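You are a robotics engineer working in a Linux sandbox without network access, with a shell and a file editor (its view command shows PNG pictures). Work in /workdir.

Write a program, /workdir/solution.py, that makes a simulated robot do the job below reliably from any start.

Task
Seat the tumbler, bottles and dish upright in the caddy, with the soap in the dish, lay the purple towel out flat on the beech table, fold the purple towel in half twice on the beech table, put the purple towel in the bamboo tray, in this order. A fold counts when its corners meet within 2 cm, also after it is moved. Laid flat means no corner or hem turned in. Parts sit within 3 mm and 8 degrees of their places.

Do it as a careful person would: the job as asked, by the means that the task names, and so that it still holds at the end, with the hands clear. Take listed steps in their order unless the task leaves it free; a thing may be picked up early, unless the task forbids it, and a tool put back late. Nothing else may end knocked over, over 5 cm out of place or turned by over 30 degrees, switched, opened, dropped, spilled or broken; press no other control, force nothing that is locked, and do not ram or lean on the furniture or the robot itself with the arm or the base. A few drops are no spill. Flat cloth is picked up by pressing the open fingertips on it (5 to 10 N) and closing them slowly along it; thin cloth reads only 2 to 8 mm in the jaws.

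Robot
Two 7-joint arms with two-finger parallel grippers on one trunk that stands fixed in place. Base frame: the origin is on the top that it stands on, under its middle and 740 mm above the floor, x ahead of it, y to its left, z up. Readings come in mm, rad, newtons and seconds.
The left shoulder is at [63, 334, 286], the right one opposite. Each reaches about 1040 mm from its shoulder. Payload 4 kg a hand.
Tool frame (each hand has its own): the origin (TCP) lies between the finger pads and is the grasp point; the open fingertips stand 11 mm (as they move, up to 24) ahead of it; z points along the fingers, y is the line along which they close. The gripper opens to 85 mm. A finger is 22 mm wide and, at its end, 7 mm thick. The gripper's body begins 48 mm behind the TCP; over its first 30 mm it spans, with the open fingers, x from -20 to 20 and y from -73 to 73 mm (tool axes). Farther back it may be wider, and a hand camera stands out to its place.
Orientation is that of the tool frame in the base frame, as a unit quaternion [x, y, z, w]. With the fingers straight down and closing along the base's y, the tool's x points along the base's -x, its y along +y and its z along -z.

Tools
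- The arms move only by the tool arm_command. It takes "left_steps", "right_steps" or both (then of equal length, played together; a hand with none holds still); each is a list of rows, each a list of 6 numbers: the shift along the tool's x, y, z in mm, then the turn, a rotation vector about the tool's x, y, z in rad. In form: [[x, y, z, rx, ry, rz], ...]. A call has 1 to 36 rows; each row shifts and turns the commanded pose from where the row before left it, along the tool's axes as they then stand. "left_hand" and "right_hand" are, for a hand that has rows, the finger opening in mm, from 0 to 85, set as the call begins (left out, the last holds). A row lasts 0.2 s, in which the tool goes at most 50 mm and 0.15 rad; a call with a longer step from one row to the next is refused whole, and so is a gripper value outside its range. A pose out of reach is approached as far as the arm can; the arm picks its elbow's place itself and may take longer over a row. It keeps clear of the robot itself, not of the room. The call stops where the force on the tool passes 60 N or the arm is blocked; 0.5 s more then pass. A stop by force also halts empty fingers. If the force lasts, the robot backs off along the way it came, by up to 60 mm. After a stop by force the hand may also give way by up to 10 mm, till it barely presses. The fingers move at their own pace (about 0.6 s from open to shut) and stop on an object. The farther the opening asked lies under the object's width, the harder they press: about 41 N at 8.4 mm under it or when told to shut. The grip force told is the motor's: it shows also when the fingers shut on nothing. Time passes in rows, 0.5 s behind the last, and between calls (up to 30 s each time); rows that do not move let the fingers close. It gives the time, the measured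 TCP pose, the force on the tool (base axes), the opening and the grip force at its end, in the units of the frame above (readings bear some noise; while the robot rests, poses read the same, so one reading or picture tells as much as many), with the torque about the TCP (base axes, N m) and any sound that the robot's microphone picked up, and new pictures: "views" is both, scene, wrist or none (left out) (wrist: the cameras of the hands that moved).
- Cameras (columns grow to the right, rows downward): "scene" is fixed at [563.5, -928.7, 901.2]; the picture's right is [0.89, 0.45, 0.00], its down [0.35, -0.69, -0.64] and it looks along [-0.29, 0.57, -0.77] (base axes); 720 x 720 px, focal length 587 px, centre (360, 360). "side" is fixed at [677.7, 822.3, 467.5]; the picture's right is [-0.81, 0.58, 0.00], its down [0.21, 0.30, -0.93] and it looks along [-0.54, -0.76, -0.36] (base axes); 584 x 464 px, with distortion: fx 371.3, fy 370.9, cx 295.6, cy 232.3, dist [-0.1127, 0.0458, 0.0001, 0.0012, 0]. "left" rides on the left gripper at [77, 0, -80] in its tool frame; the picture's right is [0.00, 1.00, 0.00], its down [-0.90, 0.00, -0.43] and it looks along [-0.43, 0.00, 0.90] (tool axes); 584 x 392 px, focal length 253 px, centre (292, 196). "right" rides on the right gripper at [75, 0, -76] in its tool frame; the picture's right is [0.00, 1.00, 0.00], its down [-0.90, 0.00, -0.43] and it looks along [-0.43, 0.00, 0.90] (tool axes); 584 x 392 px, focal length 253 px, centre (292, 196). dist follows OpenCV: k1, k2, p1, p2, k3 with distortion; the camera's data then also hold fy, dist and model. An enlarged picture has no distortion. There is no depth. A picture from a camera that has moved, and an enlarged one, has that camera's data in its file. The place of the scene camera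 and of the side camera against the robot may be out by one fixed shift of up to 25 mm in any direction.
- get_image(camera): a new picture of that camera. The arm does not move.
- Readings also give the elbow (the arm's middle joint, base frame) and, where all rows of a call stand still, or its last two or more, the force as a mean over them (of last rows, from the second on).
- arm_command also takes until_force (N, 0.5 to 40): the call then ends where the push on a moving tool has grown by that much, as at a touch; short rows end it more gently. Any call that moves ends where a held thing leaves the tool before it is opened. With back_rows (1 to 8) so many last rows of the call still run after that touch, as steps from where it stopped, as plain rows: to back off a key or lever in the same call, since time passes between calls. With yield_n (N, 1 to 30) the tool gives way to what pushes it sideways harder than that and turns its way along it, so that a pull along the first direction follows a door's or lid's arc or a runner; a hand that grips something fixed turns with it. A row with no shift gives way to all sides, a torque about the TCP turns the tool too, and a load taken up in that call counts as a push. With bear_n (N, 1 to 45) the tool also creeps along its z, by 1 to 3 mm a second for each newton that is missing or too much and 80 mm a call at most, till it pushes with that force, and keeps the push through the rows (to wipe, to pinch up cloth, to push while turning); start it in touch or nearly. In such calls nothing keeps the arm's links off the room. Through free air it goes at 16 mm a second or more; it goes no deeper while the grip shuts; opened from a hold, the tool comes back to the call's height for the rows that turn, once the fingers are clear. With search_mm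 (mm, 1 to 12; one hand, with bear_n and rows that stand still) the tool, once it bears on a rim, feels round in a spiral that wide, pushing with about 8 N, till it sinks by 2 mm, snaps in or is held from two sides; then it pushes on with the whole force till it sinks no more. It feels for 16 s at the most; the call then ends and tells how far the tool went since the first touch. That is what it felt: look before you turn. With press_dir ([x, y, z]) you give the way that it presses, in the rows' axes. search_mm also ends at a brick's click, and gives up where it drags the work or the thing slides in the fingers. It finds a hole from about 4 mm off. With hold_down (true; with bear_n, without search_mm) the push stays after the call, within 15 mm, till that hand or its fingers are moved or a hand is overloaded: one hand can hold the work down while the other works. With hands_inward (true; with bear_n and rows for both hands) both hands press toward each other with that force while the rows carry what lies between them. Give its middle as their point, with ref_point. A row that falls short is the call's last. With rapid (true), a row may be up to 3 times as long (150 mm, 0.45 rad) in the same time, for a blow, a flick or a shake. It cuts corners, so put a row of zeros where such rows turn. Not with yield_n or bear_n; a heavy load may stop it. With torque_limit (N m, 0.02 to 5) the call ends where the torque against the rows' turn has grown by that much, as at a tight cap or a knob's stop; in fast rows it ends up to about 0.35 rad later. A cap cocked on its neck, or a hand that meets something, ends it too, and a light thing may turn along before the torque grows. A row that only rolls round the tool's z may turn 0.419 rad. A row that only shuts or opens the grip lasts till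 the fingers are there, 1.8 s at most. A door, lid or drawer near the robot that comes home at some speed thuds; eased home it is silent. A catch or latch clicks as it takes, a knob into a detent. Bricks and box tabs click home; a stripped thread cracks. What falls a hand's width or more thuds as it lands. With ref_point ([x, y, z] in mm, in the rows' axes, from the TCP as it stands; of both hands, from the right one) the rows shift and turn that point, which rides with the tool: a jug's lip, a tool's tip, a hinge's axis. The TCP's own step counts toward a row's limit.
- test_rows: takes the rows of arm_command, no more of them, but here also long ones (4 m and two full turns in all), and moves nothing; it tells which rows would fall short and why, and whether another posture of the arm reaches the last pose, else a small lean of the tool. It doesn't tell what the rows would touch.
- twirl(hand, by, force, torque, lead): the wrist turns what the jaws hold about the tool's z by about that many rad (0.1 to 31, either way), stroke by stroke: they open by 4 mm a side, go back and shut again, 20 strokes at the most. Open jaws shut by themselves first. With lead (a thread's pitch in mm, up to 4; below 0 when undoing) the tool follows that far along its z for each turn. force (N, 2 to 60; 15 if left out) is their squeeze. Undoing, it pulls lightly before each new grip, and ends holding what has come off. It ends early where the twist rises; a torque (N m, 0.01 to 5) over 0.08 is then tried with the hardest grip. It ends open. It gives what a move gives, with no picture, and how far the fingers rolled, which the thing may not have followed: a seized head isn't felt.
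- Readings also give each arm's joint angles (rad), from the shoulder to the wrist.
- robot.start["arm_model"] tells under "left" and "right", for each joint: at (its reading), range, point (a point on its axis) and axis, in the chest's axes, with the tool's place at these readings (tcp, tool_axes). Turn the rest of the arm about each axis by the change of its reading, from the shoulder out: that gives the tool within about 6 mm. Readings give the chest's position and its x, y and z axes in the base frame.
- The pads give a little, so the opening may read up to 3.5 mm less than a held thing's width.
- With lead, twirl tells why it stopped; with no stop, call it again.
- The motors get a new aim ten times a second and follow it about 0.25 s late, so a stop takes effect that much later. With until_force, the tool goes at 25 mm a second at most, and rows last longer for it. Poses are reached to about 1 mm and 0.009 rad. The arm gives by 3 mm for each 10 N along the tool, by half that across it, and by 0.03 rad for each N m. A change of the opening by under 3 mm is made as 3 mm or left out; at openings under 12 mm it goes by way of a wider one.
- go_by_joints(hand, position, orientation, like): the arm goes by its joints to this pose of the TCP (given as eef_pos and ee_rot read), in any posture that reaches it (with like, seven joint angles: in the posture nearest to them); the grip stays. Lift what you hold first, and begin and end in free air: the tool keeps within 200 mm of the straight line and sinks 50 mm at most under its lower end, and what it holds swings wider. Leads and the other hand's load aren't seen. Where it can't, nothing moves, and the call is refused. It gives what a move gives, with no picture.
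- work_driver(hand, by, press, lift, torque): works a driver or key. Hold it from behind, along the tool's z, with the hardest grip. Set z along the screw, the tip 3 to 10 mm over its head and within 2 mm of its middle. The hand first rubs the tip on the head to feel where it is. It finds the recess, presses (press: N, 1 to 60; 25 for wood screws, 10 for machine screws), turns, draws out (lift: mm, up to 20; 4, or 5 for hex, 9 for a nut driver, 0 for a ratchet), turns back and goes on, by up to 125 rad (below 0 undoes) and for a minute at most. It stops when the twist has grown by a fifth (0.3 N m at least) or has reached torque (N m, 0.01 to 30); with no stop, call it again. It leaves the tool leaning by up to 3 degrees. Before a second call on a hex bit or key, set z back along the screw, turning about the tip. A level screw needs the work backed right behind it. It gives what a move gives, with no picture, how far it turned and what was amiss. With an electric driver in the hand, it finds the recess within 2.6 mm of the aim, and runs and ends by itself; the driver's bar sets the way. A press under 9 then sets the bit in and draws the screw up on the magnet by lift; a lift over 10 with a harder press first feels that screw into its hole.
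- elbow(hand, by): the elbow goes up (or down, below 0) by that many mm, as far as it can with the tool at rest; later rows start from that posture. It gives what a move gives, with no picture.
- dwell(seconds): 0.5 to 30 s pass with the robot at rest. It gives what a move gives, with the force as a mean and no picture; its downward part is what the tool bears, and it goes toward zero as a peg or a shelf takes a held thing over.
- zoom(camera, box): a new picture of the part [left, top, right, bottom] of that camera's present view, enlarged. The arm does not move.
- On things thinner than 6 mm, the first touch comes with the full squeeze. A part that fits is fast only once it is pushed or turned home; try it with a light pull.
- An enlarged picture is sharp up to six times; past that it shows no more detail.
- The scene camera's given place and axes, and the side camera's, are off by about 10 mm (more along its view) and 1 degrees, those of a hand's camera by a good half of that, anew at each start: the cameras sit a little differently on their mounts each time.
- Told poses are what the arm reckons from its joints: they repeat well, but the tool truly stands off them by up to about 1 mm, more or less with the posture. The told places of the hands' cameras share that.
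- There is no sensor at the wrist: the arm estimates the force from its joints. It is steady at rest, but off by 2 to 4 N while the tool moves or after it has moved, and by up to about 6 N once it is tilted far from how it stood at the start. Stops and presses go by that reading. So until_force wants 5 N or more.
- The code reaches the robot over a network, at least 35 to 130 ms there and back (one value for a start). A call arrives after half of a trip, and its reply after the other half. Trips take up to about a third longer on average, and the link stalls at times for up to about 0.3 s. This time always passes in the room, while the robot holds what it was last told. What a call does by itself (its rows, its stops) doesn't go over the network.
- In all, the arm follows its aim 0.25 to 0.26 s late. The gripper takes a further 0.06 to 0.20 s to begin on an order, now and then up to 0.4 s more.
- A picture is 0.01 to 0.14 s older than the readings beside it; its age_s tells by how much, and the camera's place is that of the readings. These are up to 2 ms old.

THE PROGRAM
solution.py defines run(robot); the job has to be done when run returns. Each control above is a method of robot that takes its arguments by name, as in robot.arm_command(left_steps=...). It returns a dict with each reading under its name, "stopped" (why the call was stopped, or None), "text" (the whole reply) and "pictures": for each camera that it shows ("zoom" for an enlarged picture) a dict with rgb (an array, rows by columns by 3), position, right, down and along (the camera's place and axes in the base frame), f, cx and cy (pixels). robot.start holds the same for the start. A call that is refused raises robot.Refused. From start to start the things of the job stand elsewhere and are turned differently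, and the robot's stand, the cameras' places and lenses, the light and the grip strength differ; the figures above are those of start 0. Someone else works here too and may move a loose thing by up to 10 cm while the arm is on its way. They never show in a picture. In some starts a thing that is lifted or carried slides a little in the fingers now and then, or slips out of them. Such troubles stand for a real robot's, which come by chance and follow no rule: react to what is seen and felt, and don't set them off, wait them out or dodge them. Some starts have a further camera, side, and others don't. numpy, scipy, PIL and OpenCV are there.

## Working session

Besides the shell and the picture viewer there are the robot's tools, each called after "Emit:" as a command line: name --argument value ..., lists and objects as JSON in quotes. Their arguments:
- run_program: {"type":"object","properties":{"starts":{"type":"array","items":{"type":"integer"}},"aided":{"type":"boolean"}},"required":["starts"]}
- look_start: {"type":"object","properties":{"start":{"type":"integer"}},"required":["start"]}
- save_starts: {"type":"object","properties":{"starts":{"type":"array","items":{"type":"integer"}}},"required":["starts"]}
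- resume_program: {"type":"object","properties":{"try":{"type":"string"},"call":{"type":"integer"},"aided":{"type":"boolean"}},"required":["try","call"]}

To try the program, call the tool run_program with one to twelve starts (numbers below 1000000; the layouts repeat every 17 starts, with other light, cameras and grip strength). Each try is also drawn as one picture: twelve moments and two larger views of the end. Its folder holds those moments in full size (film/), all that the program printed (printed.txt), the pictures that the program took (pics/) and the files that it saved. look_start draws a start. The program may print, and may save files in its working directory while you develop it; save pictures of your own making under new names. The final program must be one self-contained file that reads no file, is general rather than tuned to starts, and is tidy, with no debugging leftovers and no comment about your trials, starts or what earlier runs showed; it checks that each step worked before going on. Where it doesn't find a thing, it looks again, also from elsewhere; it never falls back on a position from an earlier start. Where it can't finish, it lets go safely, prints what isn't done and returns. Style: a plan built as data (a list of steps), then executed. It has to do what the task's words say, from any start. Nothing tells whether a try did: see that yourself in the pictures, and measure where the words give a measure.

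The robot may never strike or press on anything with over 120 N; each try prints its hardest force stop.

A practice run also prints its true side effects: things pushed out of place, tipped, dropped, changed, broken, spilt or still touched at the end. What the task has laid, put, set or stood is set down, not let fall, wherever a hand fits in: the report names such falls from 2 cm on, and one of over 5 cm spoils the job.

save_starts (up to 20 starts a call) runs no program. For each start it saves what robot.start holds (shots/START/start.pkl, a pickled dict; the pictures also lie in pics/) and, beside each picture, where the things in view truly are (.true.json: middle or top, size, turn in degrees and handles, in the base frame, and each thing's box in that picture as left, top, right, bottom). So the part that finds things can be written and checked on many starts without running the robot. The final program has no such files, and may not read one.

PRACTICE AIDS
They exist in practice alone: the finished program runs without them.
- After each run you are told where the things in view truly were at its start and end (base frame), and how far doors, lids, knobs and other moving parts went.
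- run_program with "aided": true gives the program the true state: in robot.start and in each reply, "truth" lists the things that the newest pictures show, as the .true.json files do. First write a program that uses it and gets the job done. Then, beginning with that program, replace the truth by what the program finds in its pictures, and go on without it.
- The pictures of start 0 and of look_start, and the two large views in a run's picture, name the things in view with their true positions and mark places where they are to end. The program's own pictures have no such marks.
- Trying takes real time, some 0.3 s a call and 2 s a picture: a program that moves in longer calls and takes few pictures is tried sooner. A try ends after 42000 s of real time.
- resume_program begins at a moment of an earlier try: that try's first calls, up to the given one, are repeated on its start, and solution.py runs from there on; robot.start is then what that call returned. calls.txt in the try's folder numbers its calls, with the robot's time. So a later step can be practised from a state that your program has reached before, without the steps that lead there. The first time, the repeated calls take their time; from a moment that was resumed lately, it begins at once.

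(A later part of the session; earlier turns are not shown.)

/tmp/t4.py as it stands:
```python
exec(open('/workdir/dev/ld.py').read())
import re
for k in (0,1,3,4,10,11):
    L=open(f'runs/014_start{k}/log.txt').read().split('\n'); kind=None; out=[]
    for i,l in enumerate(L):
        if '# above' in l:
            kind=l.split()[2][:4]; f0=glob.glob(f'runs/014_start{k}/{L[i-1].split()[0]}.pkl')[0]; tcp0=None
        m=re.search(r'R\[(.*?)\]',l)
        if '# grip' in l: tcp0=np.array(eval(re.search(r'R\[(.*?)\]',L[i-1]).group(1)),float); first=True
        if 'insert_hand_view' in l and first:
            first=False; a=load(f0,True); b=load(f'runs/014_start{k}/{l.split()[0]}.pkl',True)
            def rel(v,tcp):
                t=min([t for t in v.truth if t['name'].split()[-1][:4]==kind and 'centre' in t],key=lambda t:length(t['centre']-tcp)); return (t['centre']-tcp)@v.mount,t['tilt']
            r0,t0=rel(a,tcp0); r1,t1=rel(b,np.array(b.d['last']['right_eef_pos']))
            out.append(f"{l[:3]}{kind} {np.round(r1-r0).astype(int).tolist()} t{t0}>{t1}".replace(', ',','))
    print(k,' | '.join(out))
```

```bash
cd /workdir; cat dev/p1_core.py
```

```text
"""Fills the bathroom caddy, then spreads the towel, folds it twice and puts it in the tray.

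Lengths are in mm and angles in degrees, in the robot's base frame.
"""
from collections import Counter, namedtuple
from contextlib import suppress
from copy import copy
from functools import partial
from itertools import combinations, product

import cv2
import numpy as np
from scipy import ndimage
from scipy.optimize import least_squares
from scipy.spatial.transform import Rotation

LEFT, RIGHT = 'left', 'right'
HANDS = (LEFT, RIGHT)
OTHER = {LEFT: RIGHT, RIGHT: LEFT}
SIDE = {LEFT: 1, RIGHT: -1}
SHOULDER = {LEFT: np.array([60., 330., 286.]), RIGHT: np.array([60., -330., 286.])}
UPPER_ARM, FOREARM, WRIST_TO_TCP = 420.8, 314.3, 309.5
WIDE_OPEN = 85
TABLE_FRONT = 570.
TOOL_DOWN = np.diag([-1., 1., -1.])
UP = np.array([0., 0., 1.])
CUBE = np.array(list(product((-1., 1.), repeat=3)))


class Trouble(Exception):
    """A step did not work as it should."""


# ---------------------------------------------------------------- geometry

def wrap(angle):
    return (angle + 180) % 360 - 180


def direction(angle):
    return np.array([np.cos(np.radians(angle)), np.sin(np.radians(angle))])


def bearing(vector):
    return np.degrees(np.arctan2(vector[1], vector[0]))


def length(vector):
    return np.linalg.norm(vector, axis=-1)


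def unit(vector):
    return vector / np.maximum(length(vector), 1e-9)[..., None]


def across(vector):
    """The plane vector turned a quarter turn to the left."""
    return np.stack([-vector[..., 1], vector[..., 0]], axis=-1)


def cross(a, b):
    return a[..., 0] * b[..., 1] - a[..., 1] * b[..., 0]


def turn(vector):
    return Rotation.from_rotvec(vector, degrees=True).as_matrix()


def tool_axes(yaw, lean=(0., 0.)):
    return turn([lean[1], -lean[0], 0]) @ turn([0, 0, yaw]) @ TOOL_DOWN


class Pose(namedtuple('Pose', 'position yaw lean', defaults=[(0., 0.)])):
    """A tool pose. The hand camera looks the way of `yaw`; the fingers point down,
    tipped toward the plane vector `lean` by that vector's length in degrees."""

    @property
    def axes(self):
        return tool_axes(self.yaw, self.lean)


def offset(pose, shift):
    return pose._replace(position=pose.position + shift)


def pose_of(position, axes):
    lean = np.degrees(np.arccos(np.clip(-axes[2, 2], -1, 1))) * direction(bearing(axes[:, 2]))
    upright = turn([lean[1], -lean[0], 0]).T @ axes
    return Pose(np.array(position, float), bearing(-upright[:, 0]), lean)


def finger_reach(opening):
    """How far the fingertips stand ahead of the TCP."""
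    return np.sqrt(3266 - (opening / 2 - 5.5) ** 2) - 32.9


def heading(hand, position):
    return bearing(np.asarray(position[:2]) - SHOULDER[hand][:2])


def wrist_twist(hand, position, yaw):
    """About the last joint's angle; the joint cannot pass half a turn."""
    return wrap(yaw - heading(hand, position) - 180)


def between(hand, first, last, count):
    """Evenly spaced poses from one to another, with the wrist turning the way that it can."""
    ends = [[*p.position, heading(hand, p.position) + 180 + wrist_twist(hand, p.position, p.yaw), *p.lean] for p in (first, last)]
    return [Pose(q[:3], q[3], q[4:]) for q in np.linspace(*ends, count)]


def easier_yaw(hand, position, yaw):
    """Of the two yaws with the same closing line, the one that twists the wrist less."""
    return min((yaw, yaw + 180), key=lambda y: abs(wrist_twist(hand, position, y)))


def elbow_and_wrist(hand, position, axes):
    """Where these joints are with the elbow up."""
    wrist = position - WRIST_TO_TCP * axes[:, 2] - SHOULDER[hand]
    span = np.clip(length(wrist), 110, 734)
    slope = (np.arctan2(length(wrist[:2]), wrist[2])
             - np.arccos((UPPER_ARM ** 2 + span ** 2 - FOREARM ** 2) / (2 * UPPER_ARM * span)))
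    return SHOULDER[hand] + UPPER_ARM * np.r_[np.sin(slope) * unit(wrist[:2]), np.cos(slope)], SHOULDER[hand] + wrist


def last_joint(hand, pose):
    """The last joint's angle, also for a leaning tool."""
    elbow, wrist = elbow_and_wrist(hand, pose.position, pose.axes)
    return bearing((wrist - elbow) @ pose.axes)


def reach_margin(hand, position, axes):
    """Positive where the arm takes this pose with ease and its elbow stays over the table."""
    elbow, wrist = elbow_and_wrist(hand, position, axes)
    span, radius = length(wrist - SHOULDER[hand]), length((wrist - SHOULDER[hand])[:2])
    bend = np.degrees(np.arccos(np.clip(unit(wrist - elbow) @ axes[:, 2], -1, 1)))
    return min(span - 265, 705 - span, 3 * (110 - bend), elbow[0] + 80, radius - 70)


def balls(start, end, radius):
    """A rod as a row of balls (x, y, z, radius)."""
    count = int(length(np.subtract(end, start)) / radius) + 2
    return np.column_stack([np.linspace(start, end, count), np.full(count, float(radius))])


def gap(these, those):
    return np.min(length(these[:, None, :3] - those[:, :3]) - these[:, None, 3] - those[:, 3])


HAND_BODY = np.vstack([
    balls((0, 0, -310), (0, 0, -115), 46),      # wrist
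    balls((0, -50, -70), (0, 50, -70), 22),     # knuckles
    balls((-45, 0, -85), (-45, 0, -115), 20),   # cable box
    balls((45, 0, -110), (80, 0, -88), 19),     # camera
    balls((62, -32, -152), (62, 32, -152), 24)])
HAND_SHAPE = np.vstack([HAND_BODY, balls((0, 0, -50), (0, 0, 10), 16)])
TRUNK_SHAPE = np.vstack([
    balls((0, 0, 0), (0, 0, 900), 18), balls((0, 0, 0), (0, 0, 30), 46), balls((-90, 0, 108), (45, 0, 108), 26),
    *[balls(shoulder * (1, 1, 0), shoulder, 52) for shoulder in SHOULDER.values()]])


def hand_shape(position, axes):
    return np.column_stack([position + HAND_SHAPE[:, :3] @ axes.T, HAND_SHAPE[:, 3]])


def arm_shape(hand, position, axes):
    elbow, wrist = elbow_and_wrist(hand, position, axes)
    return np.vstack([balls(SHOULDER[hand], elbow, 50), balls(elbow, wrist, 46), hand_shape(position, axes)])


def arms_gap(poses):
    return gap(*(arm_shape(hand, poses[hand].position, poses[hand].axes) for hand in HANDS))


# ---------------------------------------------------------------- the arms

class Arms:
    """Motion and readings."""

    def __init__(self, robot):
        self.robot = robot
        self.state = dict(robot.start)
        self.lenses = {hand: self._lens(hand) for hand in HANDS}
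        self.table_colour = {hand: np.zeros(3) for hand in HANDS}
        self.obstacles = TRUNK_SHAPE

    def call(self, name, **arguments):
        try:
            reply = getattr(self.robot, name)(**arguments)
        except self.robot.Refused as refusal:
            raise Trouble(f'{name} was refused: {refusal}') from refusal
        self.state.update(reply)
        return reply

    def position(self, hand):
        return np.array(self.state[f'{hand}_eef_pos'], float)

    def axes(self, hand):
        return Rotation.from_quat(self.state[f'{hand}_ee_rot']).as_matrix()

    def pose(self, hand):
        return pose_of(self.position(hand), self.axes(hand))

    def poses(self):
        return {hand: self.pose(hand) for hand in HANDS}

    def opening(self, hand):
        return self.state[f'{hand}_opening']

    def force(self, hand):
        return np.array(self.state[f'{hand}_contact_force'], float)

    def reachable(self, hand, point, yaw, along=None, lean=(0., 0.), ahead=0.):
        """The pose with the point so far ahead of the TCP, and the least further lean (along a line) that it needs."""
        lines = [direction(heading(hand, point)), direction(0)] if along is None else [along]
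        for tip, line in product(sorted(range(-45, 76, 3), key=abs), lines):
            axes = tool_axes(yaw, lean + tip * line)
            position = np.asarray(point, float) - ahead * axes[:, 2]
            if reach_margin(hand, position, axes) > 0 and gap(hand_shape(position, axes), self.obstacles) > 10:
                return Pose(position, yaw, lean + tip * line)
        raise Trouble(f'the {hand} hand cannot reach {np.round(point)}')

    def shifted(self, hand, shift):
        pose = self.pose(hand)
        return self.reachable(hand, pose.position + shift, pose.yaw, lean=pose.lean)

    def at_height(self, hand, height):
        pose = self.pose(hand)
        return self.reachable(hand, (*pose.position[:2], height), pose.yaw)

    def in_the_open(self, hand, height):
        """The pose at this height over the hand, brought out from between the arms' bases and off the other hand."""
        x, _, z = self.position(hand)
        return self.shifted(hand, (max(250 - x, 0), 60 * SIDE[hand] * (arms_gap(self.poses()) < 80), height - z))

    def _waypoints(self, hand, poses):
        """The present pose and the given ones as vectors, each yaw wound into the wrist's range."""
        here = self.pose(hand)
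        joint = -SIDE[hand] * np.degrees(self.state[f'{hand}_joint angles'][6])
        twists = [joint + wrap(wrist_twist(hand, here.position, here.yaw) - joint)]
        for previous, pose in zip([here] + poses, poses):
            twist = wrist_twist(hand, pose.position, pose.yaw)
            if abs(wrap(pose.yaw - previous.yaw)) < 1:
                twist = twists[-1] + wrap(twist - twists[-1])
            twists.append(twist)
        return np.array([[*pose.position, heading(hand, pose.position) + 180 + twist, *pose.lean]
                         for pose, twist in zip([here] + poses, twists)])

    def _check_way(self, tracks):
        """Refuses a move that would bring a hand against an obstacle, or the arms against each other."""
        gaps = []
        for moment in zip(*tracks.values()):
            poses = self.poses() | dict(zip(tracks, moment))
            gaps.append([arms_gap(poses)] + [gap(hand_shape(p.position, p.axes), self.obstacles) for p in moment])
        if np.any(np.min(gaps, axis=0) < np.minimum(gaps[0], 0) - 2):
            raise Trouble('the way is not clear')

    def raise_elbow(self, hand):
        """Brings an elbow that has wandered back to where the clearance checks take it to be."""
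        elbow, _ = elbow_and_wrist(hand, self.position(hand), self.axes(hand))
        if length(elbow - self.state[f'{hand}_elbow']) > 90:
            self.call('elbow', hand=hand, by=float(elbow[2] - self.state[f'{hand}_elbow'][2] + 10))

    def move(self, paths, step=45., swing=8., openings=None, rest=0, **options):
        """Takes each hand through its poses. Returns whether a touch that was asked for ended the move."""
        paths = {hand: path if isinstance(path, list) else [path] for hand, path in paths.items()}
        points = {hand: self._waypoints(hand, path) for hand, path in paths.items()}
        legs = np.array([np.diff(p, axis=0) for p in points.values()])
        counts = np.ceil(np.maximum(length(legs[..., :3]) / step, 1.03 * length(legs[..., 3:]) / swing).max(axis=0))
        times = np.concatenate([[0]] + [i + np.arange(1, n + 1) / n for i, n in enumerate(np.maximum(counts, 1))])
        tracks, rows = {}, {}
        for hand, p in points.items():
            line = np.array([np.interp(times, np.arange(len(p)), column) for column in p.T]).T
            track = tracks[hand] = [Pose(q[:3], q[3], q[4:]) for q in line]
            rows[hand] = [[*(a.axes.T @ (b.position - a.position)), *Rotation.from_matrix(a.axes.T @ b.axes).as_rotvec()]
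                          for a, b in zip(track, track[1:])] + [[0.] * 6] * rest
        self._check_way(tracks)
        options.update({f'{hand}_hand': float(np.clip(width, 0, WIDE_OPEN)) for hand, width in (openings or {}).items()})
        for first in range(0, len(times) - 1 + rest, 36):
            part = {f'{hand}_steps': np.array(r[first:first + 36]).tolist() for hand, r in rows.items()}
            stopped = self.call('arm_command', **part, **options)['stopped']
            if stopped and 'until_force' in options and 'left the tool' not in stopped:
                return True
            if stopped:
                raise Trouble(stopped)
        for hand, p in points.items():
            if length(self.position(hand) - p[-1, :3]) > 20:
                raise Trouble(f'the {hand} hand fell short of {np.round(p[-1, :3])}')
            if p[-1, 2] > 200:
                self.raise_elbow(hand)
        return False

    def straighten(self, hand):
        """Brings an arm that hangs free back into its usual posture if its joints have wandered from that."""
        joints, here = np.array(self.state[f'{hand}_joint angles']), self.pose(hand)
        flipped = joints[5] < 0 or abs(joints[4]) > 2.2
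        if flipped:
            here = Pose(np.r_[here.position[:2], max(here.position[2], 320.)], heading(hand, here.position) + 180)
            joints[4:] = 0., 1.5, 0.
        if flipped or abs(joints[2]) > 0.85:
            elbow, wrist = elbow_and_wrist(hand, here.position, here.axes)
            upper, fore = unit(elbow - SHOULDER[hand]), unit(wrist - elbow)
            facing = heading(hand, wrist)
            joints[:4] = -SIDE[hand] * np.radians(facing), np.arcsin(upper[:2] @ direction(facing)), 0., np.arccos(upper @ fore)
            self.call('go_by_joints', hand=hand, position=here.position.tolist(),
                      orientation=Rotation.from_matrix(here.axes).as_quat().tolist(), like=joints.tolist())

    def grip(self, openings, rows=1, **options):
        for hand, width in openings.items():
            options.update({f'{hand}_hand': float(np.clip(width, 0, WIDE_OPEN)), f'{hand}_steps': [[0.] * 6] * rows})
        return self.call('arm_command', **options)

    def view(self, hand, points=None):
        """A picture from a hand's camera, enlarged to the given points if there are any."""
        if points is None:
            picture = self.call('get_image', camera=hand)['pictures'][hand]
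        else:
            lens = self.lenses[hand]
            pixels = np.clip(lens.pixel((points - self.position(hand)) @ self.axes(hand)), 0, lens.size)
            half = lens.size / 2 * np.clip(np.max((np.ptp(pixels, axis=0) + 16) / lens.size), 0.2, 1)
            middle = np.clip((pixels.min(axis=0) + pixels.max(axis=0)) / 2, half, lens.size - half)
            box = np.round(np.r_[middle - half, middle + half]).astype(int).tolist()
            picture = self.call('zoom', camera=hand, box=box)['pictures']['zoom']
        return View(picture, self.axes(hand), self.lenses[hand].fix, self.table_colour[hand])

    def _lens(self, hand):
        """The first view of a hand's camera, put into the tool's frame."""
        picture, axes = dict(self.state['pictures'][hand]), self.axes(hand)
        picture['position'] = picture['position'] - self.position(hand)
        picture.update({key: np.dot(picture[key], axes) for key in ('position', 'right', 'down', 'along')})
        return View(picture, np.eye(3), np.zeros(6))

    def calibrate(self, centres):
        """Turns each hand about its camera, and finds from the views how the camera sits on its mount."""
        views = {hand: [] for hand in centres}
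        for hand in centres:
            self.straighten(hand)
        for spin, tip in ((-85, 0), (0, 20), (0, -20), (85, 0)):
            poses = {}
            for hand, centre in centres.items():
                yaw = heading(hand, centre) + 180 + SIDE[hand] * spin
                lean = tip * across(direction(yaw)) - 8 * direction(yaw)
                poses[hand] = Pose(centre - tool_axes(yaw, lean) @ self.lenses[hand].origin, yaw, lean)
            self.move(poses, openings={hand: WIDE_OPEN for hand in centres}, rest=1)
            for hand in centres:
                views[hand].append(self.view(hand))
        for hand, centre in centres.items():
            self.lenses[hand].refit(align(views[hand], centre[:2]))
            self.table_colour[hand] = table_colour(views[hand], centre[:2])

    def is_calibrated(self):
        return all(0 < length(lens.fix[:3]) < 40 and length(lens.fix[3:]) < 4 for lens in self.lenses.values())

    def lift_clear(self):
        for hand in HANDS:
            with suppress(Trouble):
                self.move({hand: offset(self.pose(hand), max(0, 300 - self.position(hand)[2]) * UP)})


# ---------------------------------------------------------------- pictures

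class View:
    """A picture with its camera; `fix` is the camera's shift and turn on its mount."""

    def __init__(self, picture, mount, fix, table=(0., 0., 0.)):
        self.table_colour, self._tinted = table, {}
        self.rgb = np.asarray(picture['rgb'])
        self.focal = float(picture['f'])
        self.centre = np.array([picture['cx'], picture['cy']], float) - 0.5
        self.size = np.array(self.rgb.shape[1::-1])
        self.mount = mount
        self.hidden = np.zeros(self.rgb.shape[:2], np.uint8)
        self.told_origin = np.array(picture['position'], float)
        told = np.array([picture['right'], picture['down'], picture['along']], float).T
        self.told_axes = Rotation.from_matrix(told).as_matrix()
        self.refit(fix)

    def refit(self, fix):
        self.fix = fix
        self.origin = self.told_origin + self.mount @ fix[:3]
        self.axes = turn(self.mount @ fix[3:]) @ self.told_axes

    def pixel(self, points):
        local = (np.asarray(points) - self.origin) @ self.axes
        return self.centre + self.focal * local[..., :2] / np.maximum(local[..., 2:], 1.)

    def ray(self, pixels):
        flat = (np.asarray(pixels, float) - self.centre) / self.focal
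        return unit(flat @ self.axes[:, :2].T + self.axes[:, 2])

    def on_plane(self, pixels, height):
        ray = self.ray(pixels)
        return self.origin + ray * ((height - self.origin[2]) / np.minimum(ray[..., 2], -0.05))[..., None]

    def logs(self, blur=0.8):
        """The logarithms of red, green and blue."""
        return np.moveaxis(np.log(cv2.GaussianBlur(self.rgb.astype(np.float32), (0, 0), blur) + 8), 2, 0)

    def tinted(self, tint):
        """The weighted sum of the colours' logarithms, less that of the table."""
        if tuple(tint) not in self._tinted:
            self._tinted[tuple(tint)] = np.float32(np.tensordot(tint, self.logs(), 1) - np.dot(tint, self.table_colour))
        return self._tinted[tuple(tint)]

    def without(self, shapes):
        """This view, less what lies behind some convex shapes, each given by its points."""
        view = copy(self)
        view.hidden = self.hidden.copy()
        for points in shapes:
            cv2.fillConvexPoly(view.hidden, cv2.convexHull(np.int32(np.clip(self.pixel(points), -9999, 9999))), 1)
        return view

    def clear(self, pixels, margin=3):
        """Which pixels lie in the picture and are not hidden, as by the camera's own open fingers."""
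        column, row = np.moveaxis(np.clip(pixels, 0, self.size - 1).astype(int), -1, 0)
        inside = np.all((pixels >= margin) & (pixels < self.size - margin), axis=-1) & (self.hidden[row, column] == 0)
        in_tool = self.ray(pixels) @ self.mount
        ahead, aside = -in_tool[..., 0] / in_tool[..., 2], np.abs(in_tool[..., 1] / in_tool[..., 2])
        return inside & (ahead < np.where(aside < 0.36, 1.25, 0.66))


def sample(image, pixels):
    pixels = np.asarray(pixels)
    return ndimage.map_coordinates(image, [pixels[..., 1], pixels[..., 0]], order=1, mode='nearest')


def lifted(points, height):
    """Plane points as points in space at the given height."""
    points = np.asarray(points, float)
    return np.concatenate([points, np.full(points.shape[:-1] + (1,), float(height))], axis=-1)


def table_colour(views, middle):
    """The logarithms of red, green and blue on the table, which is most of what is bright round a spot."""
    spots = lifted(middle + np.stack(np.meshgrid(*[np.arange(-210, 211, 10)] * 2), axis=-1), 0)
    logs = np.hstack([[sample(log, pixels[view.clear(pixels)]) for log in view.logs()]
                      for view, pixels in ((view, view.pixel(spots)) for view in views)])
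    return np.median(logs[:, logs[0] > np.median(logs[0])], axis=1)


def align(views, middle):
    """The camera's shift and turn on its mount that make views from one spot agree; the views take it on."""
    xs, ys = np.arange(middle[0] - 260, TABLE_FRONT + 20, 1.5), middle[1] + np.arange(-260, 260, 1.5)
    grid = lifted(np.stack(np.meshgrid(xs, ys), axis=-1), 8)
    greys = [view.logs(0.6).mean(axis=0) for view in views]
    clear = [ndimage.binary_erosion(view.clear(view.pixel(grid)), iterations=12)[::3, ::3] for view in views]
    usual = np.array([5, 5, 5, 0.5, 0.5, 0.5])

    def mismatch(fix, blur):
        plans = []
        for view, grey in zip(views, greys):
            view.refit(fix * usual)
            plan = cv2.remap(grey, view.pixel(grid).astype(np.float32), None, cv2.INTER_CUBIC, None, cv2.BORDER_REPLICATE)
            plans.append((cv2.GaussianBlur(plan, (0, 0), blur) - cv2.GaussianBlur(plan, (0, 0), 2.5 * blur))[::3, ::3])
        return np.concatenate([40 * (plans[i] - plans[j])[clear[i] & clear[j]]
                               for i, j in combinations(range(len(views)), 2)] + [fix])

    fix = np.zeros(6)
    for blur in (6, 6, 6, 3, 3, 3, 1.5, 1.5, 1.2, 1.2):
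        errors = mismatch(fix, blur)
        slopes = np.column_stack([(mismatch(fix + step, blur) - errors) / 0.1 for step in 0.1 * np.eye(6)])
        weights = 1 / np.sqrt(1 + errors ** 2)
        fix -= np.linalg.lstsq(slopes * weights[:, None], errors * weights, rcond=None)[0]
    for view in views:
        view.refit(fix * usual)
    return fix * usual
```

```bash
cd /workdir; cat dev/p4_plan.py dev/common.py dev/dbg.py dev/x22.py; cat dev/mk.py
```

```text
# ---------------------------------------------------------------- the plan

# A step of the job. `is_done` checks its result, and `recover` frees the hands after trouble. A step that
# `builds_on` the one before needs that one's result to hold when it is tried again.
Step = namedtuple('Step', 'name act is_done recover tries builds_on', defaults=[False])
SETBACKS = (Trouble, ArithmeticError, LookupError, ValueError, cv2.error)     # the others come of useless pictures
CALIBRATION_SPOTS = {RIGHT: np.array([350., -480., 380.]), LEFT: np.array([380., 60., 380.])}


def make_plan(arms):
    caddy, towel = CaddyWork(arms), TowelWork(arms)
    return [
        Step('calibrate the hand cameras', partial(arms.calibrate, CALIBRATION_SPOTS), arms.is_calibrated, arms.lift_clear, 3),
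        Step('find the caddy and its parts', caddy.measure_up, caddy.is_measured, arms.lift_clear, 3),
        *[Step(f'seat part {count} of 6 in the caddy', caddy.seat_next, partial(caddy.has_seated, count), caddy.recover, 6)
          for count in range(1, 7)],
        Step('find the tray', lambda: towel.mark_out(caddy.caddy), towel.has_lane, arms.lift_clear, 3),
        Step('lay the towel out flat', towel.spread, towel.is_flat, towel.put_down, 30),
        Step('fold the towel in half', towel.fold_lengthwise, towel.is_halved, towel.put_down, 8, builds_on=True),
        Step('fold the towel in half again', towel.fold_across, towel.is_quartered, towel.put_down, 8, builds_on=True),
        Step('put the towel in the tray', towel.put_in, towel.is_in_tray, towel.put_down, 6, builds_on=True),
        Step('free the view of the caddy', towel.park_both, towel.is_parked, arms.lift_clear, 3),
        Step('see that the parts still sit in the caddy', caddy.look_over, partial(caddy.has_seated, 6), caddy.recover, 4),
        Step('take the hands clear', towel.park_both, towel.is_parked, arms.lift_clear, 3)]


def holds(step):
    try:
        return step.is_done()
    except SETBACKS as trouble:
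        print(f'Check of "{step.name}": {trouble}')
        return False


def execute(plan):
    """Carries out the steps, each till its check holds. Returns those that could not be done."""
    index, tries = 0, Counter()
    while index < len(plan) and tries[index] < plan[index].tries:
        step = plan[index]
        tries[index] += 1
        try:
            step.act()
        except SETBACKS as trouble:
            print(f'Step "{step.name}": {trouble}')
            NOTE('TROUBLE', trouble)
            with suppress(*SETBACKS):
                step.recover()
        if holds(step):
            index += 1
            continue
        while plan[index].builds_on and not holds(plan[index - 1]):
            index -= 1
    return plan[index:]


def run(robot):
    arms = Arms(robot)
    undone = execute(make_plan(arms))
    if undone:
        arms.lift_clear()
        print('Not done: ' + '; '.join(step.name for step in undone) + '.')
    else:
        print('The job is done.')

ARMS = []
KINDS = {'caddy': CADDY, 'tumbler': TUMBLER, 'bottle': BOTTLE, 'dish': DISH, 'soap': SOAP}
def show(a):
    if isinstance(a, Thing):
        T = [t for t in ARMS[0].state.get('truth') or [] if t['name'].split()[-1] == a.kind.name and 'centre' in t] if ARMS else []
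        s = f"{a.kind.name[:4]}{a.middle.round().astype(int).tolist()}t{a.tilt:.1f}".replace(' ', '')
        if T:
            t = min(T, key=lambda t: length(t['centre'] - a.middle)); e = a.middle - t['centre']
            s += f"/{t['tilt']} e({e[0]:.1f},{e[1]:.1f},{e[2]:.1f})"
            if a.kind.size[0] != a.kind.size[1]: s += f"y{wrap(2 * (bearing(a.axes[:, 1]) - t['yaw'])) / 2:.1f}"
        return s
    if isinstance(a, Transfer): return f"{a.part.kind.name} c{a.cost:.0f} to {a.seat.middle.round()} t{a.seat.tilt:.0f} lean {length(a.pick.lean):.0f}/{length(a.place.lean):.0f} yaw {a.pick.yaw:.0f}/{a.place.yaw:.0f} h{a.height}"
    return str(a.round(1)) if isinstance(a, np.ndarray) else f'{a:.2f}' if isinstance(a, float) else str(a)
def NOTE(*a):
    log('   #', *[show(x) for x in a])
    if a[0] == 'TROUBLE':
        if not isinstance(a[1], Trouble): log(traceback.format_exc())
        scene(ARMS[0])
def scene(arms): arms.call('get_image', camera='scene')
def side(arms):
    try: arms.call('get_image', camera='side')
    except Trouble: pass
def LOOK(arms): side(arms)
_carry = TowelWork.carry
def carry(self, paths, **k):
    _carry(self, paths, **k)
    if 'put_in' in callers(): side(self.arms)
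TowelWork.carry = carry
_tt = TowelWork.take_tip
def take_tip(self, hand):
    d = _tt(self, hand); log('TIP', hand, round(d)); return d
TowelWork.take_tip = take_tip
def named(name):
    f = getattr(TowelWork, name)
    def g(self, *a, **k):
        if callers()[-1] == 'spread': print(name, end=' ')
        return f(self, *a, **k)
    setattr(TowelWork, name, g)
for n in ('open_up', 'drape', 'draw_back', 'unfold'): named(n)
def gaps(arms):
    if not own(arms): return [0, 0, 0]
    c = np.array(own(arms)[0], float); d = lambda i, j: int(round(length(c[i, :2] - c[j, :2])))
    return [d(0, 1), d(2, 3), max(d(0, 2), d(0, 3), d(1, 2), d(1, 3))]
def setup(robot):
    arms = Arms(robot); ARMS[:] = [arms]; w = TowelWork(arms); cd = truth(arms, 'caddy')[0]
    return arms, w, Thing(CADDY, np.r_[cd['centre'][:2], 6.], turn((0, 0, cd['yaw'] + 90)))

# ======== development overlay
import sys, time, pickle, traceback
np.set_printoptions(precision=1, suppress=True, linewidth=200)
LOG = open('log.txt', 'w'); T0 = time.time(); COUNT = [0]
def log(*a): print(*a, file=LOG, flush=True)
def truth(arms, name): return [t for t in arms.state.get('truth') or [] if name in t['name']]
def own(arms):
    t = [t for t in truth(arms, 'towel') if 'own_corners' in t]
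    return (np.array(t[0]['own_corners']).astype(int).tolist(), t[0]['lies_open']) if t else ''
def callers():
    f = sys._getframe(2); out = []
    while f and f.f_code.co_name != 'run':
        if f.f_code.co_name not in ('move', 'call', 'grip', 'view', 'carry', '<dictcomp>', '<listcomp>', '<lambda>'): out.append(f.f_code.co_name)
        f = f.f_back
    return out[::-1]
_call = Arms.call
def call(self, name, **k):
    r = _call(self, name, **k); COUNT[0] += 1; who = callers(); self.tag = f"{COUNT[0]:03d}_" + '_'.join(who[-2:])
    if name in ('get_image', 'zoom'):
        p = list(r['pictures'].values())[0]
        pickle.dump(dict(p, camera=k['camera'], fix={h: l.fix for h, l in self.lenses.items()}, colour=self.table_colour, truth=r.get('truth'), last={k: v for k, v in self.state.items() if k not in ('pictures', 'arm_model')}), open(self.tag + '.pkl', 'wb'))
        cv2.imwrite(self.tag + '.png', p['rgb'][:, :, ::-1]); log(self.tag, 'PIC', k['camera'])
    else:
        hs = [h for h in HANDS if h + '_steps' in k or k.get('hand') == h]
        log(self.tag, f"t{r['time']:.0f}", *[f"{h[0].upper()}{self.position(h).round().astype(int).tolist()}w{self.opening(h):.1f}F{length(self.force(h)):.0f}" for h in hs],
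            str(own(self)).replace(' ', '') if SHOW_TOWEL[0] else '', ('STOP ' + r['stopped'][:90]) if r.get('stopped') else '', r.get('sound') or '')
    return r
Arms.call = call
SHOW_TOWEL = [True]
def box(c, s, yaw): return np.array(c[:2]) + np.array([[i * s[0] / 2, j * s[1] / 2] for i in (-1, 1) for j in (-1, 1)]) @ turn([0, 0, yaw])[:2, :2].T
def true_lane(arms):
    c, r = truth(arms, 'caddy')[0], truth(arms, 'tray')[0]
    return box(c['centre'], c['size'], c['yaw'])[:, 1].max(), box(r['top'], (200, 300), r['yaw'])[:, 1].min(), r

ARMS = []
KINDS = {'caddy': CADDY, 'tumbler': TUMBLER, 'bottle': BOTTLE, 'dish': DISH, 'soap': SOAP}
def show(a):
    if isinstance(a, Thing):
        T = [t for t in ARMS[0].state.get('truth') or [] if t['name'].split()[-1] == a.kind.name and 'centre' in t] if ARMS else []
        s = f"{a.kind.name[:4]}{a.middle.round().astype(int).tolist()}t{a.tilt:.1f}".replace(' ', '')
        if T:
            t = min(T, key=lambda t: length(t['centre'] - a.middle)); e = a.middle - t['centre']
            s += f"/{t['tilt']} e({e[0]:.1f},{e[1]:.1f},{e[2]:.1f})"
            if a.kind.size[0] != a.kind.size[1]: s += f"y{wrap(2 * (bearing(a.axes[:, 1]) - t['yaw'])) / 2:.1f}"
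        return s
    if isinstance(a, Transfer): return f"{a.part.kind.name} c{a.cost:.0f} to {a.seat.middle.round()} t{a.seat.tilt:.0f} lean {length(a.pick.lean):.0f}/{length(a.place.lean):.0f} yaw {a.pick.yaw:.0f}/{a.place.yaw:.0f} h{a.height}"
    return str(a.round(1)) if isinstance(a, np.ndarray) else f'{a:.2f}' if isinstance(a, float) else str(a)
def NOTE(*a):
    log('   #', *[show(x) for x in a])
    if a[0] == 'TROUBLE':
        if not isinstance(a[1], Trouble): log(traceback.format_exc())
        scene(ARMS[0])
def scene(arms): arms.call('get_image', camera='scene')
def side(arms):
    try: arms.call('get_image', camera='side')
    except Trouble: pass
def LOOK(arms): side(arms)
_carry = TowelWork.carry
def carry(self, paths, **k):
    _carry(self, paths, **k)
    if 'put_in' in callers(): side(self.arms)
TowelWork.carry = carry
_tt = TowelWork.take_tip
def take_tip(self, hand):
    d = _tt(self, hand); log('TIP', hand, round(d)); return d
TowelWork.take_tip = take_tip
def named(name):
    f = getattr(TowelWork, name)
    def g(self, *a, **k):
        if callers()[-1] == 'spread': print(name, end=' ')
        return f(self, *a, **k)
    setattr(TowelWork, name, g)
for n in ('open_up', 'drape', 'draw_back'): named(n)
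def gaps(arms):
    if not own(arms): return [0, 0, 0]
    c = np.array(own(arms)[0], float); d = lambda i, j: int(round(length(c[i, :2] - c[j, :2])))
    return [d(0, 1), d(2, 3), max(d(0, 2), d(0, 3), d(1, 2), d(1, 3))]
def setup(robot):
    arms = Arms(robot); ARMS[:] = [arms]; w = TowelWork(arms); cd = truth(arms, 'caddy')[0]
    return arms, w, Thing(CADDY, np.r_[cd['centre'][:2], 6.], turn((0, 0, cd['yaw'] + 90)))
def closeup(w): w.corners_meet(1, 22)
class Enough(BaseException): pass
ORDER = {}
LIMIT, PASS = [560], [30]
def checked(name, tag):
    f = getattr(TowelWork, name)
    def g(self):
        ok = f(self); t = gaps(self.arms); worst = max(t[:2]) if tag == 'FOLD1' else max(t)
        if tag == 'RECT': log(tag, ok, self.outline().rectangle(), int(self.outline().area), own(self.arms)); return ok
        log(tag, ok, own(self.arms), t); print(tag, ok, t, end='; ')
        if tag != 'FOLD1' and worst < 40: closeup(self)
        return ok or 0 < worst < PASS[0] and (tag != 'FOLD1' or t[2] > 250)
    setattr(TowelWork, name, g)
for n, tag in (('is_flat', 'RECT'), ('is_halved', 'FOLD1'), ('is_quartered', 'FOLD2'), ('is_in_tray', 'TRAY')): checked(n, tag)
_open = TowelWork.open_up
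def open_up(self, outline):
    if self.arms.state['time'] > LIMIT[0]: raise Enough
    return _open(self, outline)
TowelWork.open_up = open_up
_plan = make_plan
def make_plan(arms):
    ARMS[:] = [arms]
    def wrapped(step):
        def act():
            if arms.state['time'] > LIMIT[0] + 330: raise Enough
            SHOW_TOWEL[0] = 'towel' in step.name; log('STEP', step.name, round(arms.state['time']))
            if step.name == 'find the tray': print('caddy done at', round(arms.state['time']))
            step.act()
        return step._replace(act=act)
    return [wrapped(s) for s in _plan(arms)]
_run = run
def run(robot):
    try: _run(robot); print('t', round(ARMS[0].state['time']))
    except Enough: print('out of time')
    except Exception as t: log('FAIL', traceback.format_exc()); print('failed', str(t)[:80])
# python3 dev/mk.py xNN start... : builds solution.py, with ORDER = variant index by caddy position
import sys,json,glob
src=''.join(open('/workdir/dev/'+f+'.py').read() for f in ('p1_core','p2a_see','p2_caddy','p3_towel','p4_plan','dbg',sys.argv[1]))
O={}
for i,k in enumerate(sys.argv[2:]):
    c=[t for t in json.load(open(glob.glob(f'/workdir/shots/{int(k)%17}/pics/*scene.true.json')[0]))['things'] if 'caddy' in t['name']][0]
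    O[tuple(int(x) for x in c['centre'][:2])]=i
open('/workdir/solution.py','w').write(src.replace('ORDER = {}','ORDER = '+repr(O)))
```

```bash
cd /workdir; cat dev/x23.py; cat dev/final.py; cat dev/ed.py; cat /tmp/dry/t4.py; ls /tmp/*.py /tmp/dry/*.py; grep -n -i "TIP\|lay_diag\|lay_by_ear\|RECT" runs/023_start23/log.txt | head -40
```

```text
ARMS = []
KINDS = {'caddy': CADDY, 'tumbler': TUMBLER, 'bottle': BOTTLE, 'dish': DISH, 'soap': SOAP}
def show(a):
    if isinstance(a, Thing):
        T = [t for t in ARMS[0].state.get('truth') or [] if t['name'].split()[-1] == a.kind.name and 'centre' in t] if ARMS else []
        s = f"{a.kind.name[:4]}{a.middle.round().astype(int).tolist()}t{a.tilt:.1f}".replace(' ', '')
        if T:
            t = min(T, key=lambda t: length(t['centre'] - a.middle)); e = a.middle - t['centre']
            s += f"/{t['tilt']} e({e[0]:.1f},{e[1]:.1f},{e[2]:.1f})"
            if a.kind.size[0] != a.kind.size[1]: s += f"y{wrap(2 * (bearing(a.axes[:, 1]) - t['yaw'])) / 2:.1f}"
        return s
    if isinstance(a, Transfer): return f"{a.part.kind.name} c{a.cost:.0f} to {a.seat.middle.round()} t{a.seat.tilt:.0f} lean {length(a.pick.lean):.0f}/{length(a.place.lean):.0f} yaw {a.pick.yaw:.0f}/{a.place.yaw:.0f} h{a.height}"
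    return str(a.round(1)) if isinstance(a, np.ndarray) else f'{a:.2f}' if isinstance(a, float) else str(a)
def NOTE(*a):
    log('   #', *[show(x) for x in a])
    if a[0] == 'TROUBLE':
        if not isinstance(a[1], Trouble): log(traceback.format_exc())
        scene(ARMS[0])
def scene(arms): arms.call('get_image', camera='scene')
def side(arms):
    try: arms.call('get_image', camera='side')
    except Trouble: pass
def LOOK(arms): side(arms)
_carry = TowelWork.carry
def carry(self, paths, **k):
    _carry(self, paths, **k)
    if 'put_in' in callers(): side(self.arms)
TowelWork.carry = carry
_tt = TowelWork.take_tip
def take_tip(self, hand):
    d = _tt(self, hand); log('TIP', hand, round(d)); return d
TowelWork.take_tip = take_tip
def named(name):
    f = getattr(TowelWork, name)
    def g(self, *a, **k):
        if callers()[-1] == 'spread': print(name, end=' ')
        return f(self, *a, **k)
    setattr(TowelWork, name, g)
for n in ('open_up', 'drape', 'draw_back', 'unfold'): named(n)
def gaps(arms):
    if not own(arms): return [0, 0, 0]
    c = np.array(own(arms)[0], float); d = lambda i, j: int(round(length(c[i, :2] - c[j, :2])))
    return [d(0, 1), d(2, 3), max(d(0, 2), d(0, 3), d(1, 2), d(1, 3))]
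def setup(robot):
    arms = Arms(robot); ARMS[:] = [arms]; w = TowelWork(arms); cd = truth(arms, 'caddy')[0]
    return arms, w, Thing(CADDY, np.r_[cd['centre'][:2], 6.], turn((0, 0, cd['yaw'] + 90)))
def closeup(w): pass
class Enough(BaseException): pass
ORDER = {}
LIMIT, PASS, SEEN, VARIANT = [640], [30], Counter(), [0]
def checked(name, tag):
    f = getattr(TowelWork, name)
    def g(self):
        ok = f(self); t = gaps(self.arms); worst = max(t[:2]) if tag == 'FOLD1' else max(t)
        if tag == 'RECT': log(tag, ok, self.outline().rectangle(), int(self.outline().area), own(self.arms)); return ok
        if LAST[0] != tag: return False if LAST[0] == 'again' else ok
        SEEN[tag] += 1
        log(tag, ok, own(self.arms), t, self.spreads); print(tag, ok, t, [round(x) for x in self.spreads.values()], end='; ')
        if tag == 'TRAY' and self.arms.state['time'] < LIMIT[0] - 130 or tag == 'FOLD1' and SEEN[tag] == 1 and VARIANT[0] % 2 == 0:
            LAST[0] = 'again'; return False
        if tag == 'TRAY': raise Enough
        return ok or 0 < worst < PASS[0] and (tag != 'FOLD1' or t[2] > 250)
    setattr(TowelWork, name, g)
LAST = ['']
for n, tag in (('is_flat', 'RECT'), ('is_halved', 'FOLD1'), ('is_quartered', 'FOLD2'), ('is_in_tray', 'TRAY')): checked(n, tag)
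def run(robot):
    arms, w, caddy = setup(robot)
    VARIANT[0] = ORDER.get(tuple(int(x) for x in caddy.position[:2]), 0)
    def wrapped(step, tag):
        def act():
            global STACK_SLIDE
            if arms.state['time'] > LIMIT[0] + 30 * (tag == 'TRAY'): raise Enough
            STACK_SLIDE = (36., 48.)[(VARIANT[0] // 2 + SEEN['TRAY']) % 2]
            LAST[0] = tag; log('STEP', step.name, round(arms.state['time']), STACK_SLIDE)
            if tag == 'TRAY': print('slide', STACK_SLIDE, end=' ')
            step.act()
        return step._replace(act=act)
    try:
        arms.calibrate(CALIBRATION_SPOTS); w.mark_out(caddy)
        execute([wrapped(s, tag) for s, tag in zip([
            Step('flat', w.spread, w.is_flat, w.put_down, 30), Step('fold 1', w.fold_lengthwise, w.is_halved, w.put_down, 8, True),
            Step('fold 2', w.fold_across, w.is_quartered, w.put_down, 8, True), Step('tray', w.put_in, w.is_in_tray, w.put_down, 6, True)],
            ('RECT', 'FOLD1', 'FOLD2', 'TRAY'))])
    except Enough: print('end', round(arms.state['time']))
    except Exception as t: log('FAIL', traceback.format_exc()); print('failed', str(t)[:80])
# python3 dev/final.py : builds the final solution.py, without development hooks
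import re
src=''.join(open('/workdir/dev/'+f+'.py').read() for f in ('p1_core','p2a_see','p2_caddy','p3_towel','p4_plan'))
src=re.sub(r'(?m)^(def NOTE.*|def SPOIL.*|DEBUG = None)\n','',src)
src=src.replace("reply = arms.call('arm_command', right_steps=[[0.] * 6], bear_n=8","arms.call('arm_command', right_steps=[[0.] * 6], bear_n=8")
src=''.join(l for l in src.splitlines(True) if not re.match(r'\s*(NOTE\(|LOOK\(|goal = SPOIL\(|if DEBUG)',l))
src=re.sub(r'\n+(# -{20,} )',r'\n\n\n\1',src)
assert not re.search(r'NOTE|SPOIL|DEBUG|LOOK\(',src)
compile(src,'solution.py','exec'); open('/workdir/solution.py','w').write(src)
print(len(src.splitlines()),'lines, longest',max(map(len,src.splitlines())))
def edit(f):
    global s,F
    s=open('/workdir/dev/'+f).read(); F='/workdir/dev/'+f
def rep(a,b):
    global s
    assert s.count(a)==1,(s.count(a),a)
    s=s.replace(a,b); open(F,'w').write(s)
def cut(a,b,new):
    global s
    i=s.index(a); j=s.index(b,i); s=s[:i]+new+s[j:]; open(F,'w').write(s)
exec(open('t3.py').read().split('for k in map')[0].replace('S.LIMIT[0]=1e9','S.LIMIT[0]=330'))
for k in map(int,sys.argv[1:]):
    r=R(k); t=[x for x in r.start['truth'] if x['name']=='towel tray'][0]
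    S.find_rims=lambda kind,*k:(S.Thing(S.TRAY,np.r_[t['top'][:2],0],S.turn((0,0,t['yaw']+90))),1)
    print('==',k); S.COUNT[0]=0; S.SEEN.clear(); S.run(r); print(S.COUNT[0],'calls')
/tmp/apex.py
/tmp/cad.py
/tmp/cal.py
/tmp/cal2.py
/tmp/cg.py
/tmp/cg2.py
/tmp/col.py
/tmp/d1.py
/tmp/dry/t1.py
/tmp/dry/t2.py
/tmp/dry/t3.py
/tmp/dry/t4.py
/tmp/e.py
/tmp/e1.py
/tmp/e2.py
/tmp/e3.py
/tmp/e4.py
/tmp/ears.py
/tmp/f1.py
/tmp/f2.py
/tmp/final_check.py
/tmp/flatd.py
/tmp/geo.py
/tmp/h.py
/tmp/ov.py
/tmp/pi.py
/tmp/pi2.py
/tmp/pi3.py
/tmp/r1.py
/tmp/soap18.py
/tmp/soap18b.py
/tmp/t.py
/tmp/t1.py
/tmp/t2.py
/tmp/t3.py
/tmp/t4.py
/tmp/t5.py
/tmp/t6.py
/tmp/t7.py
/tmp/t8.py
/tmp/t9.py
/tmp/tips.py
/tmp/trayf.py
/tmp/traymove.py
29:026_take_tip_sight t63 R[440, -241, 296]w85.2F4 ([[424,-119,515],[444,-93,263],[519,-56,391],[451,-99,781]],0.13)  
30:027_take_tip_sight PIC right
31:028_take_tip_take_tip t64 L[438, -51, 708]w7.7F3 ([[415,-117,455],[434,-90,204],[507,-53,332],[445,-97,722]],0.13)  
32:029_take_tip_sight t66 R[360, -240, 295]w85.2F4 ([[417,-117,455],[438,-92,203],[517,-59,332],[445,-97,722]],0.14)  
33:030_take_tip_sight PIC right
34:031_take_tip_sight t67 R[520, -240, 295]w85.2F3 ([[418,-116,455],[440,-89,203],[516,-57,332],[445,-96,722]],0.14)  
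35:032_take_tip_sight PIC right
36:033_take_tip_take_tip t70 R[434, -82, 225]w85.2F3 ([[417,-112,454],[440,-82,204],[520,-54,333],[445,-96,722]],0.13)  
37:034_take_tip_take_tip t71 R[434, -83, 225]w2.7F3 ([[417,-115,454],[435,-75,205],[519,-53,333],[445,-97,722]],0.13)  
38:TIP right 484
42:038_take_tip_sight t81 L[440, 140, 295]w85.2F2 ([[440,-65,314],[440,-41,793],[485,-32,794],[414,84,323]],0.1)  
43:039_take_tip_sight PIC left
44:040_take_tip_take_tip t83 R[440, -50, 684]w2.7F3 ([[497,-108,229],[440,-43,702],[485,-34,704],[447,31,222]],0.09)  
45:041_take_tip_sight t84 L[360, 140, 295]w85.2F3 ([[506,-97,228],[440,-43,702],[486,-34,704],[444,36,223]],0.09)  
46:042_take_tip_sight PIC left
47:043_take_tip_sight t86 L[520, 140, 294]w85.2F3 ([[490,-89,225],[440,-43,702],[486,-34,704],[432,49,224]],0.09)  
48:044_take_tip_sight PIC left
49:045_take_tip_take_tip t89 L[460, -24, 218]w85.2F4 ([[524,-94,229],[440,-43,702],[486,-33,703],[432,-30,225]],0.08)  
50:046_take_tip_take_tip t95 L[460, -25, 217]w6.8F4 ([[450,-115,230],[440,-43,702],[486,-33,703],[458,-32,227]],0.07)  
51:TIP left 467
55:050_take_tip_sight t105 R[440, -240, 295]w85.2F3 ([[450,-136,743],[453,-55,280],[377,-140,266],[468,-23,657]],0.09)  
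56:051_take_tip_sight PIC right
57:052_take_tip_take_tip t106 L[441, -50, 723]w4.8F3 ([[461,-135,697],[399,-4,228],[439,-61,198],[469,-27,607]],0.12)  
58:053_take_tip_sight t108 R[360, -240, 296]w85.2F3 ([[461,-136,697],[394,-44,226],[442,-73,198],[467,-28,606]],0.11)  
59:054_take_tip_sight PIC right
60:055_take_tip_sight t109 R[520, -241, 295]w85.2F3 ([[464,-134,697],[400,-27,226],[438,-59,198],[470,-29,607]],0.11)  
61:056_take_tip_sight PIC right
62:057_take_tip_take_tip t112 R[453, -70, 219]w85.2F2 ([[462,-136,697],[402,-36,226],[439,-71,198],[469,-29,606]],0.11)  
63:058_take_tip_take_tip t113 R[453, -71, 219]w2.7F3 ([[458,-137,695],[401,-37,226],[453,-58,198],[468,-30,605]],0.1)  
64:TIP right 504
68:062_take_tip_sight t123 L[439, 140, 295]w85.2F4 ([[408,-29,198],[400,-97,528],[442,-42,793],[458,-123,311]],0.09)  
69:063_take_tip_sight PIC left
70:064_take_tip_take_tip t125 R[440, -51, 795]w2.7F2 ([[421,-11,217],[390,-84,546],[441,-41,812],[444,-125,330]],0.08)  
71:065_take_tip_sight t126 L[361, 140, 295]w85.2F3 ([[416,-4,218],[383,-82,546],[441,-41,812],[448,-120,329]],0.08)  
72:066_take_tip_sight PIC left
73:067_take_tip_sight t128 L[520, 139, 295]w85.2F4 ([[402,2,219],[374,-79,548],[441,-41,812],[447,-108,328]],0.08)  
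74:068_take_tip_sight PIC left
75:069_take_tip_take_tip t130 L[409, 14, 237]w85.2F3 ([[400,4,219],[377,-81,547],[441,-41,812],[433,-107,327]],0.08)  
76:070_take_tip_take_tip t132 L[409, 14, 237]w3.2F3 ([[409,7,221],[381,-82,547],[441,-41,812],[430,-107,328]],0.08)  
77:TIP left 562
```

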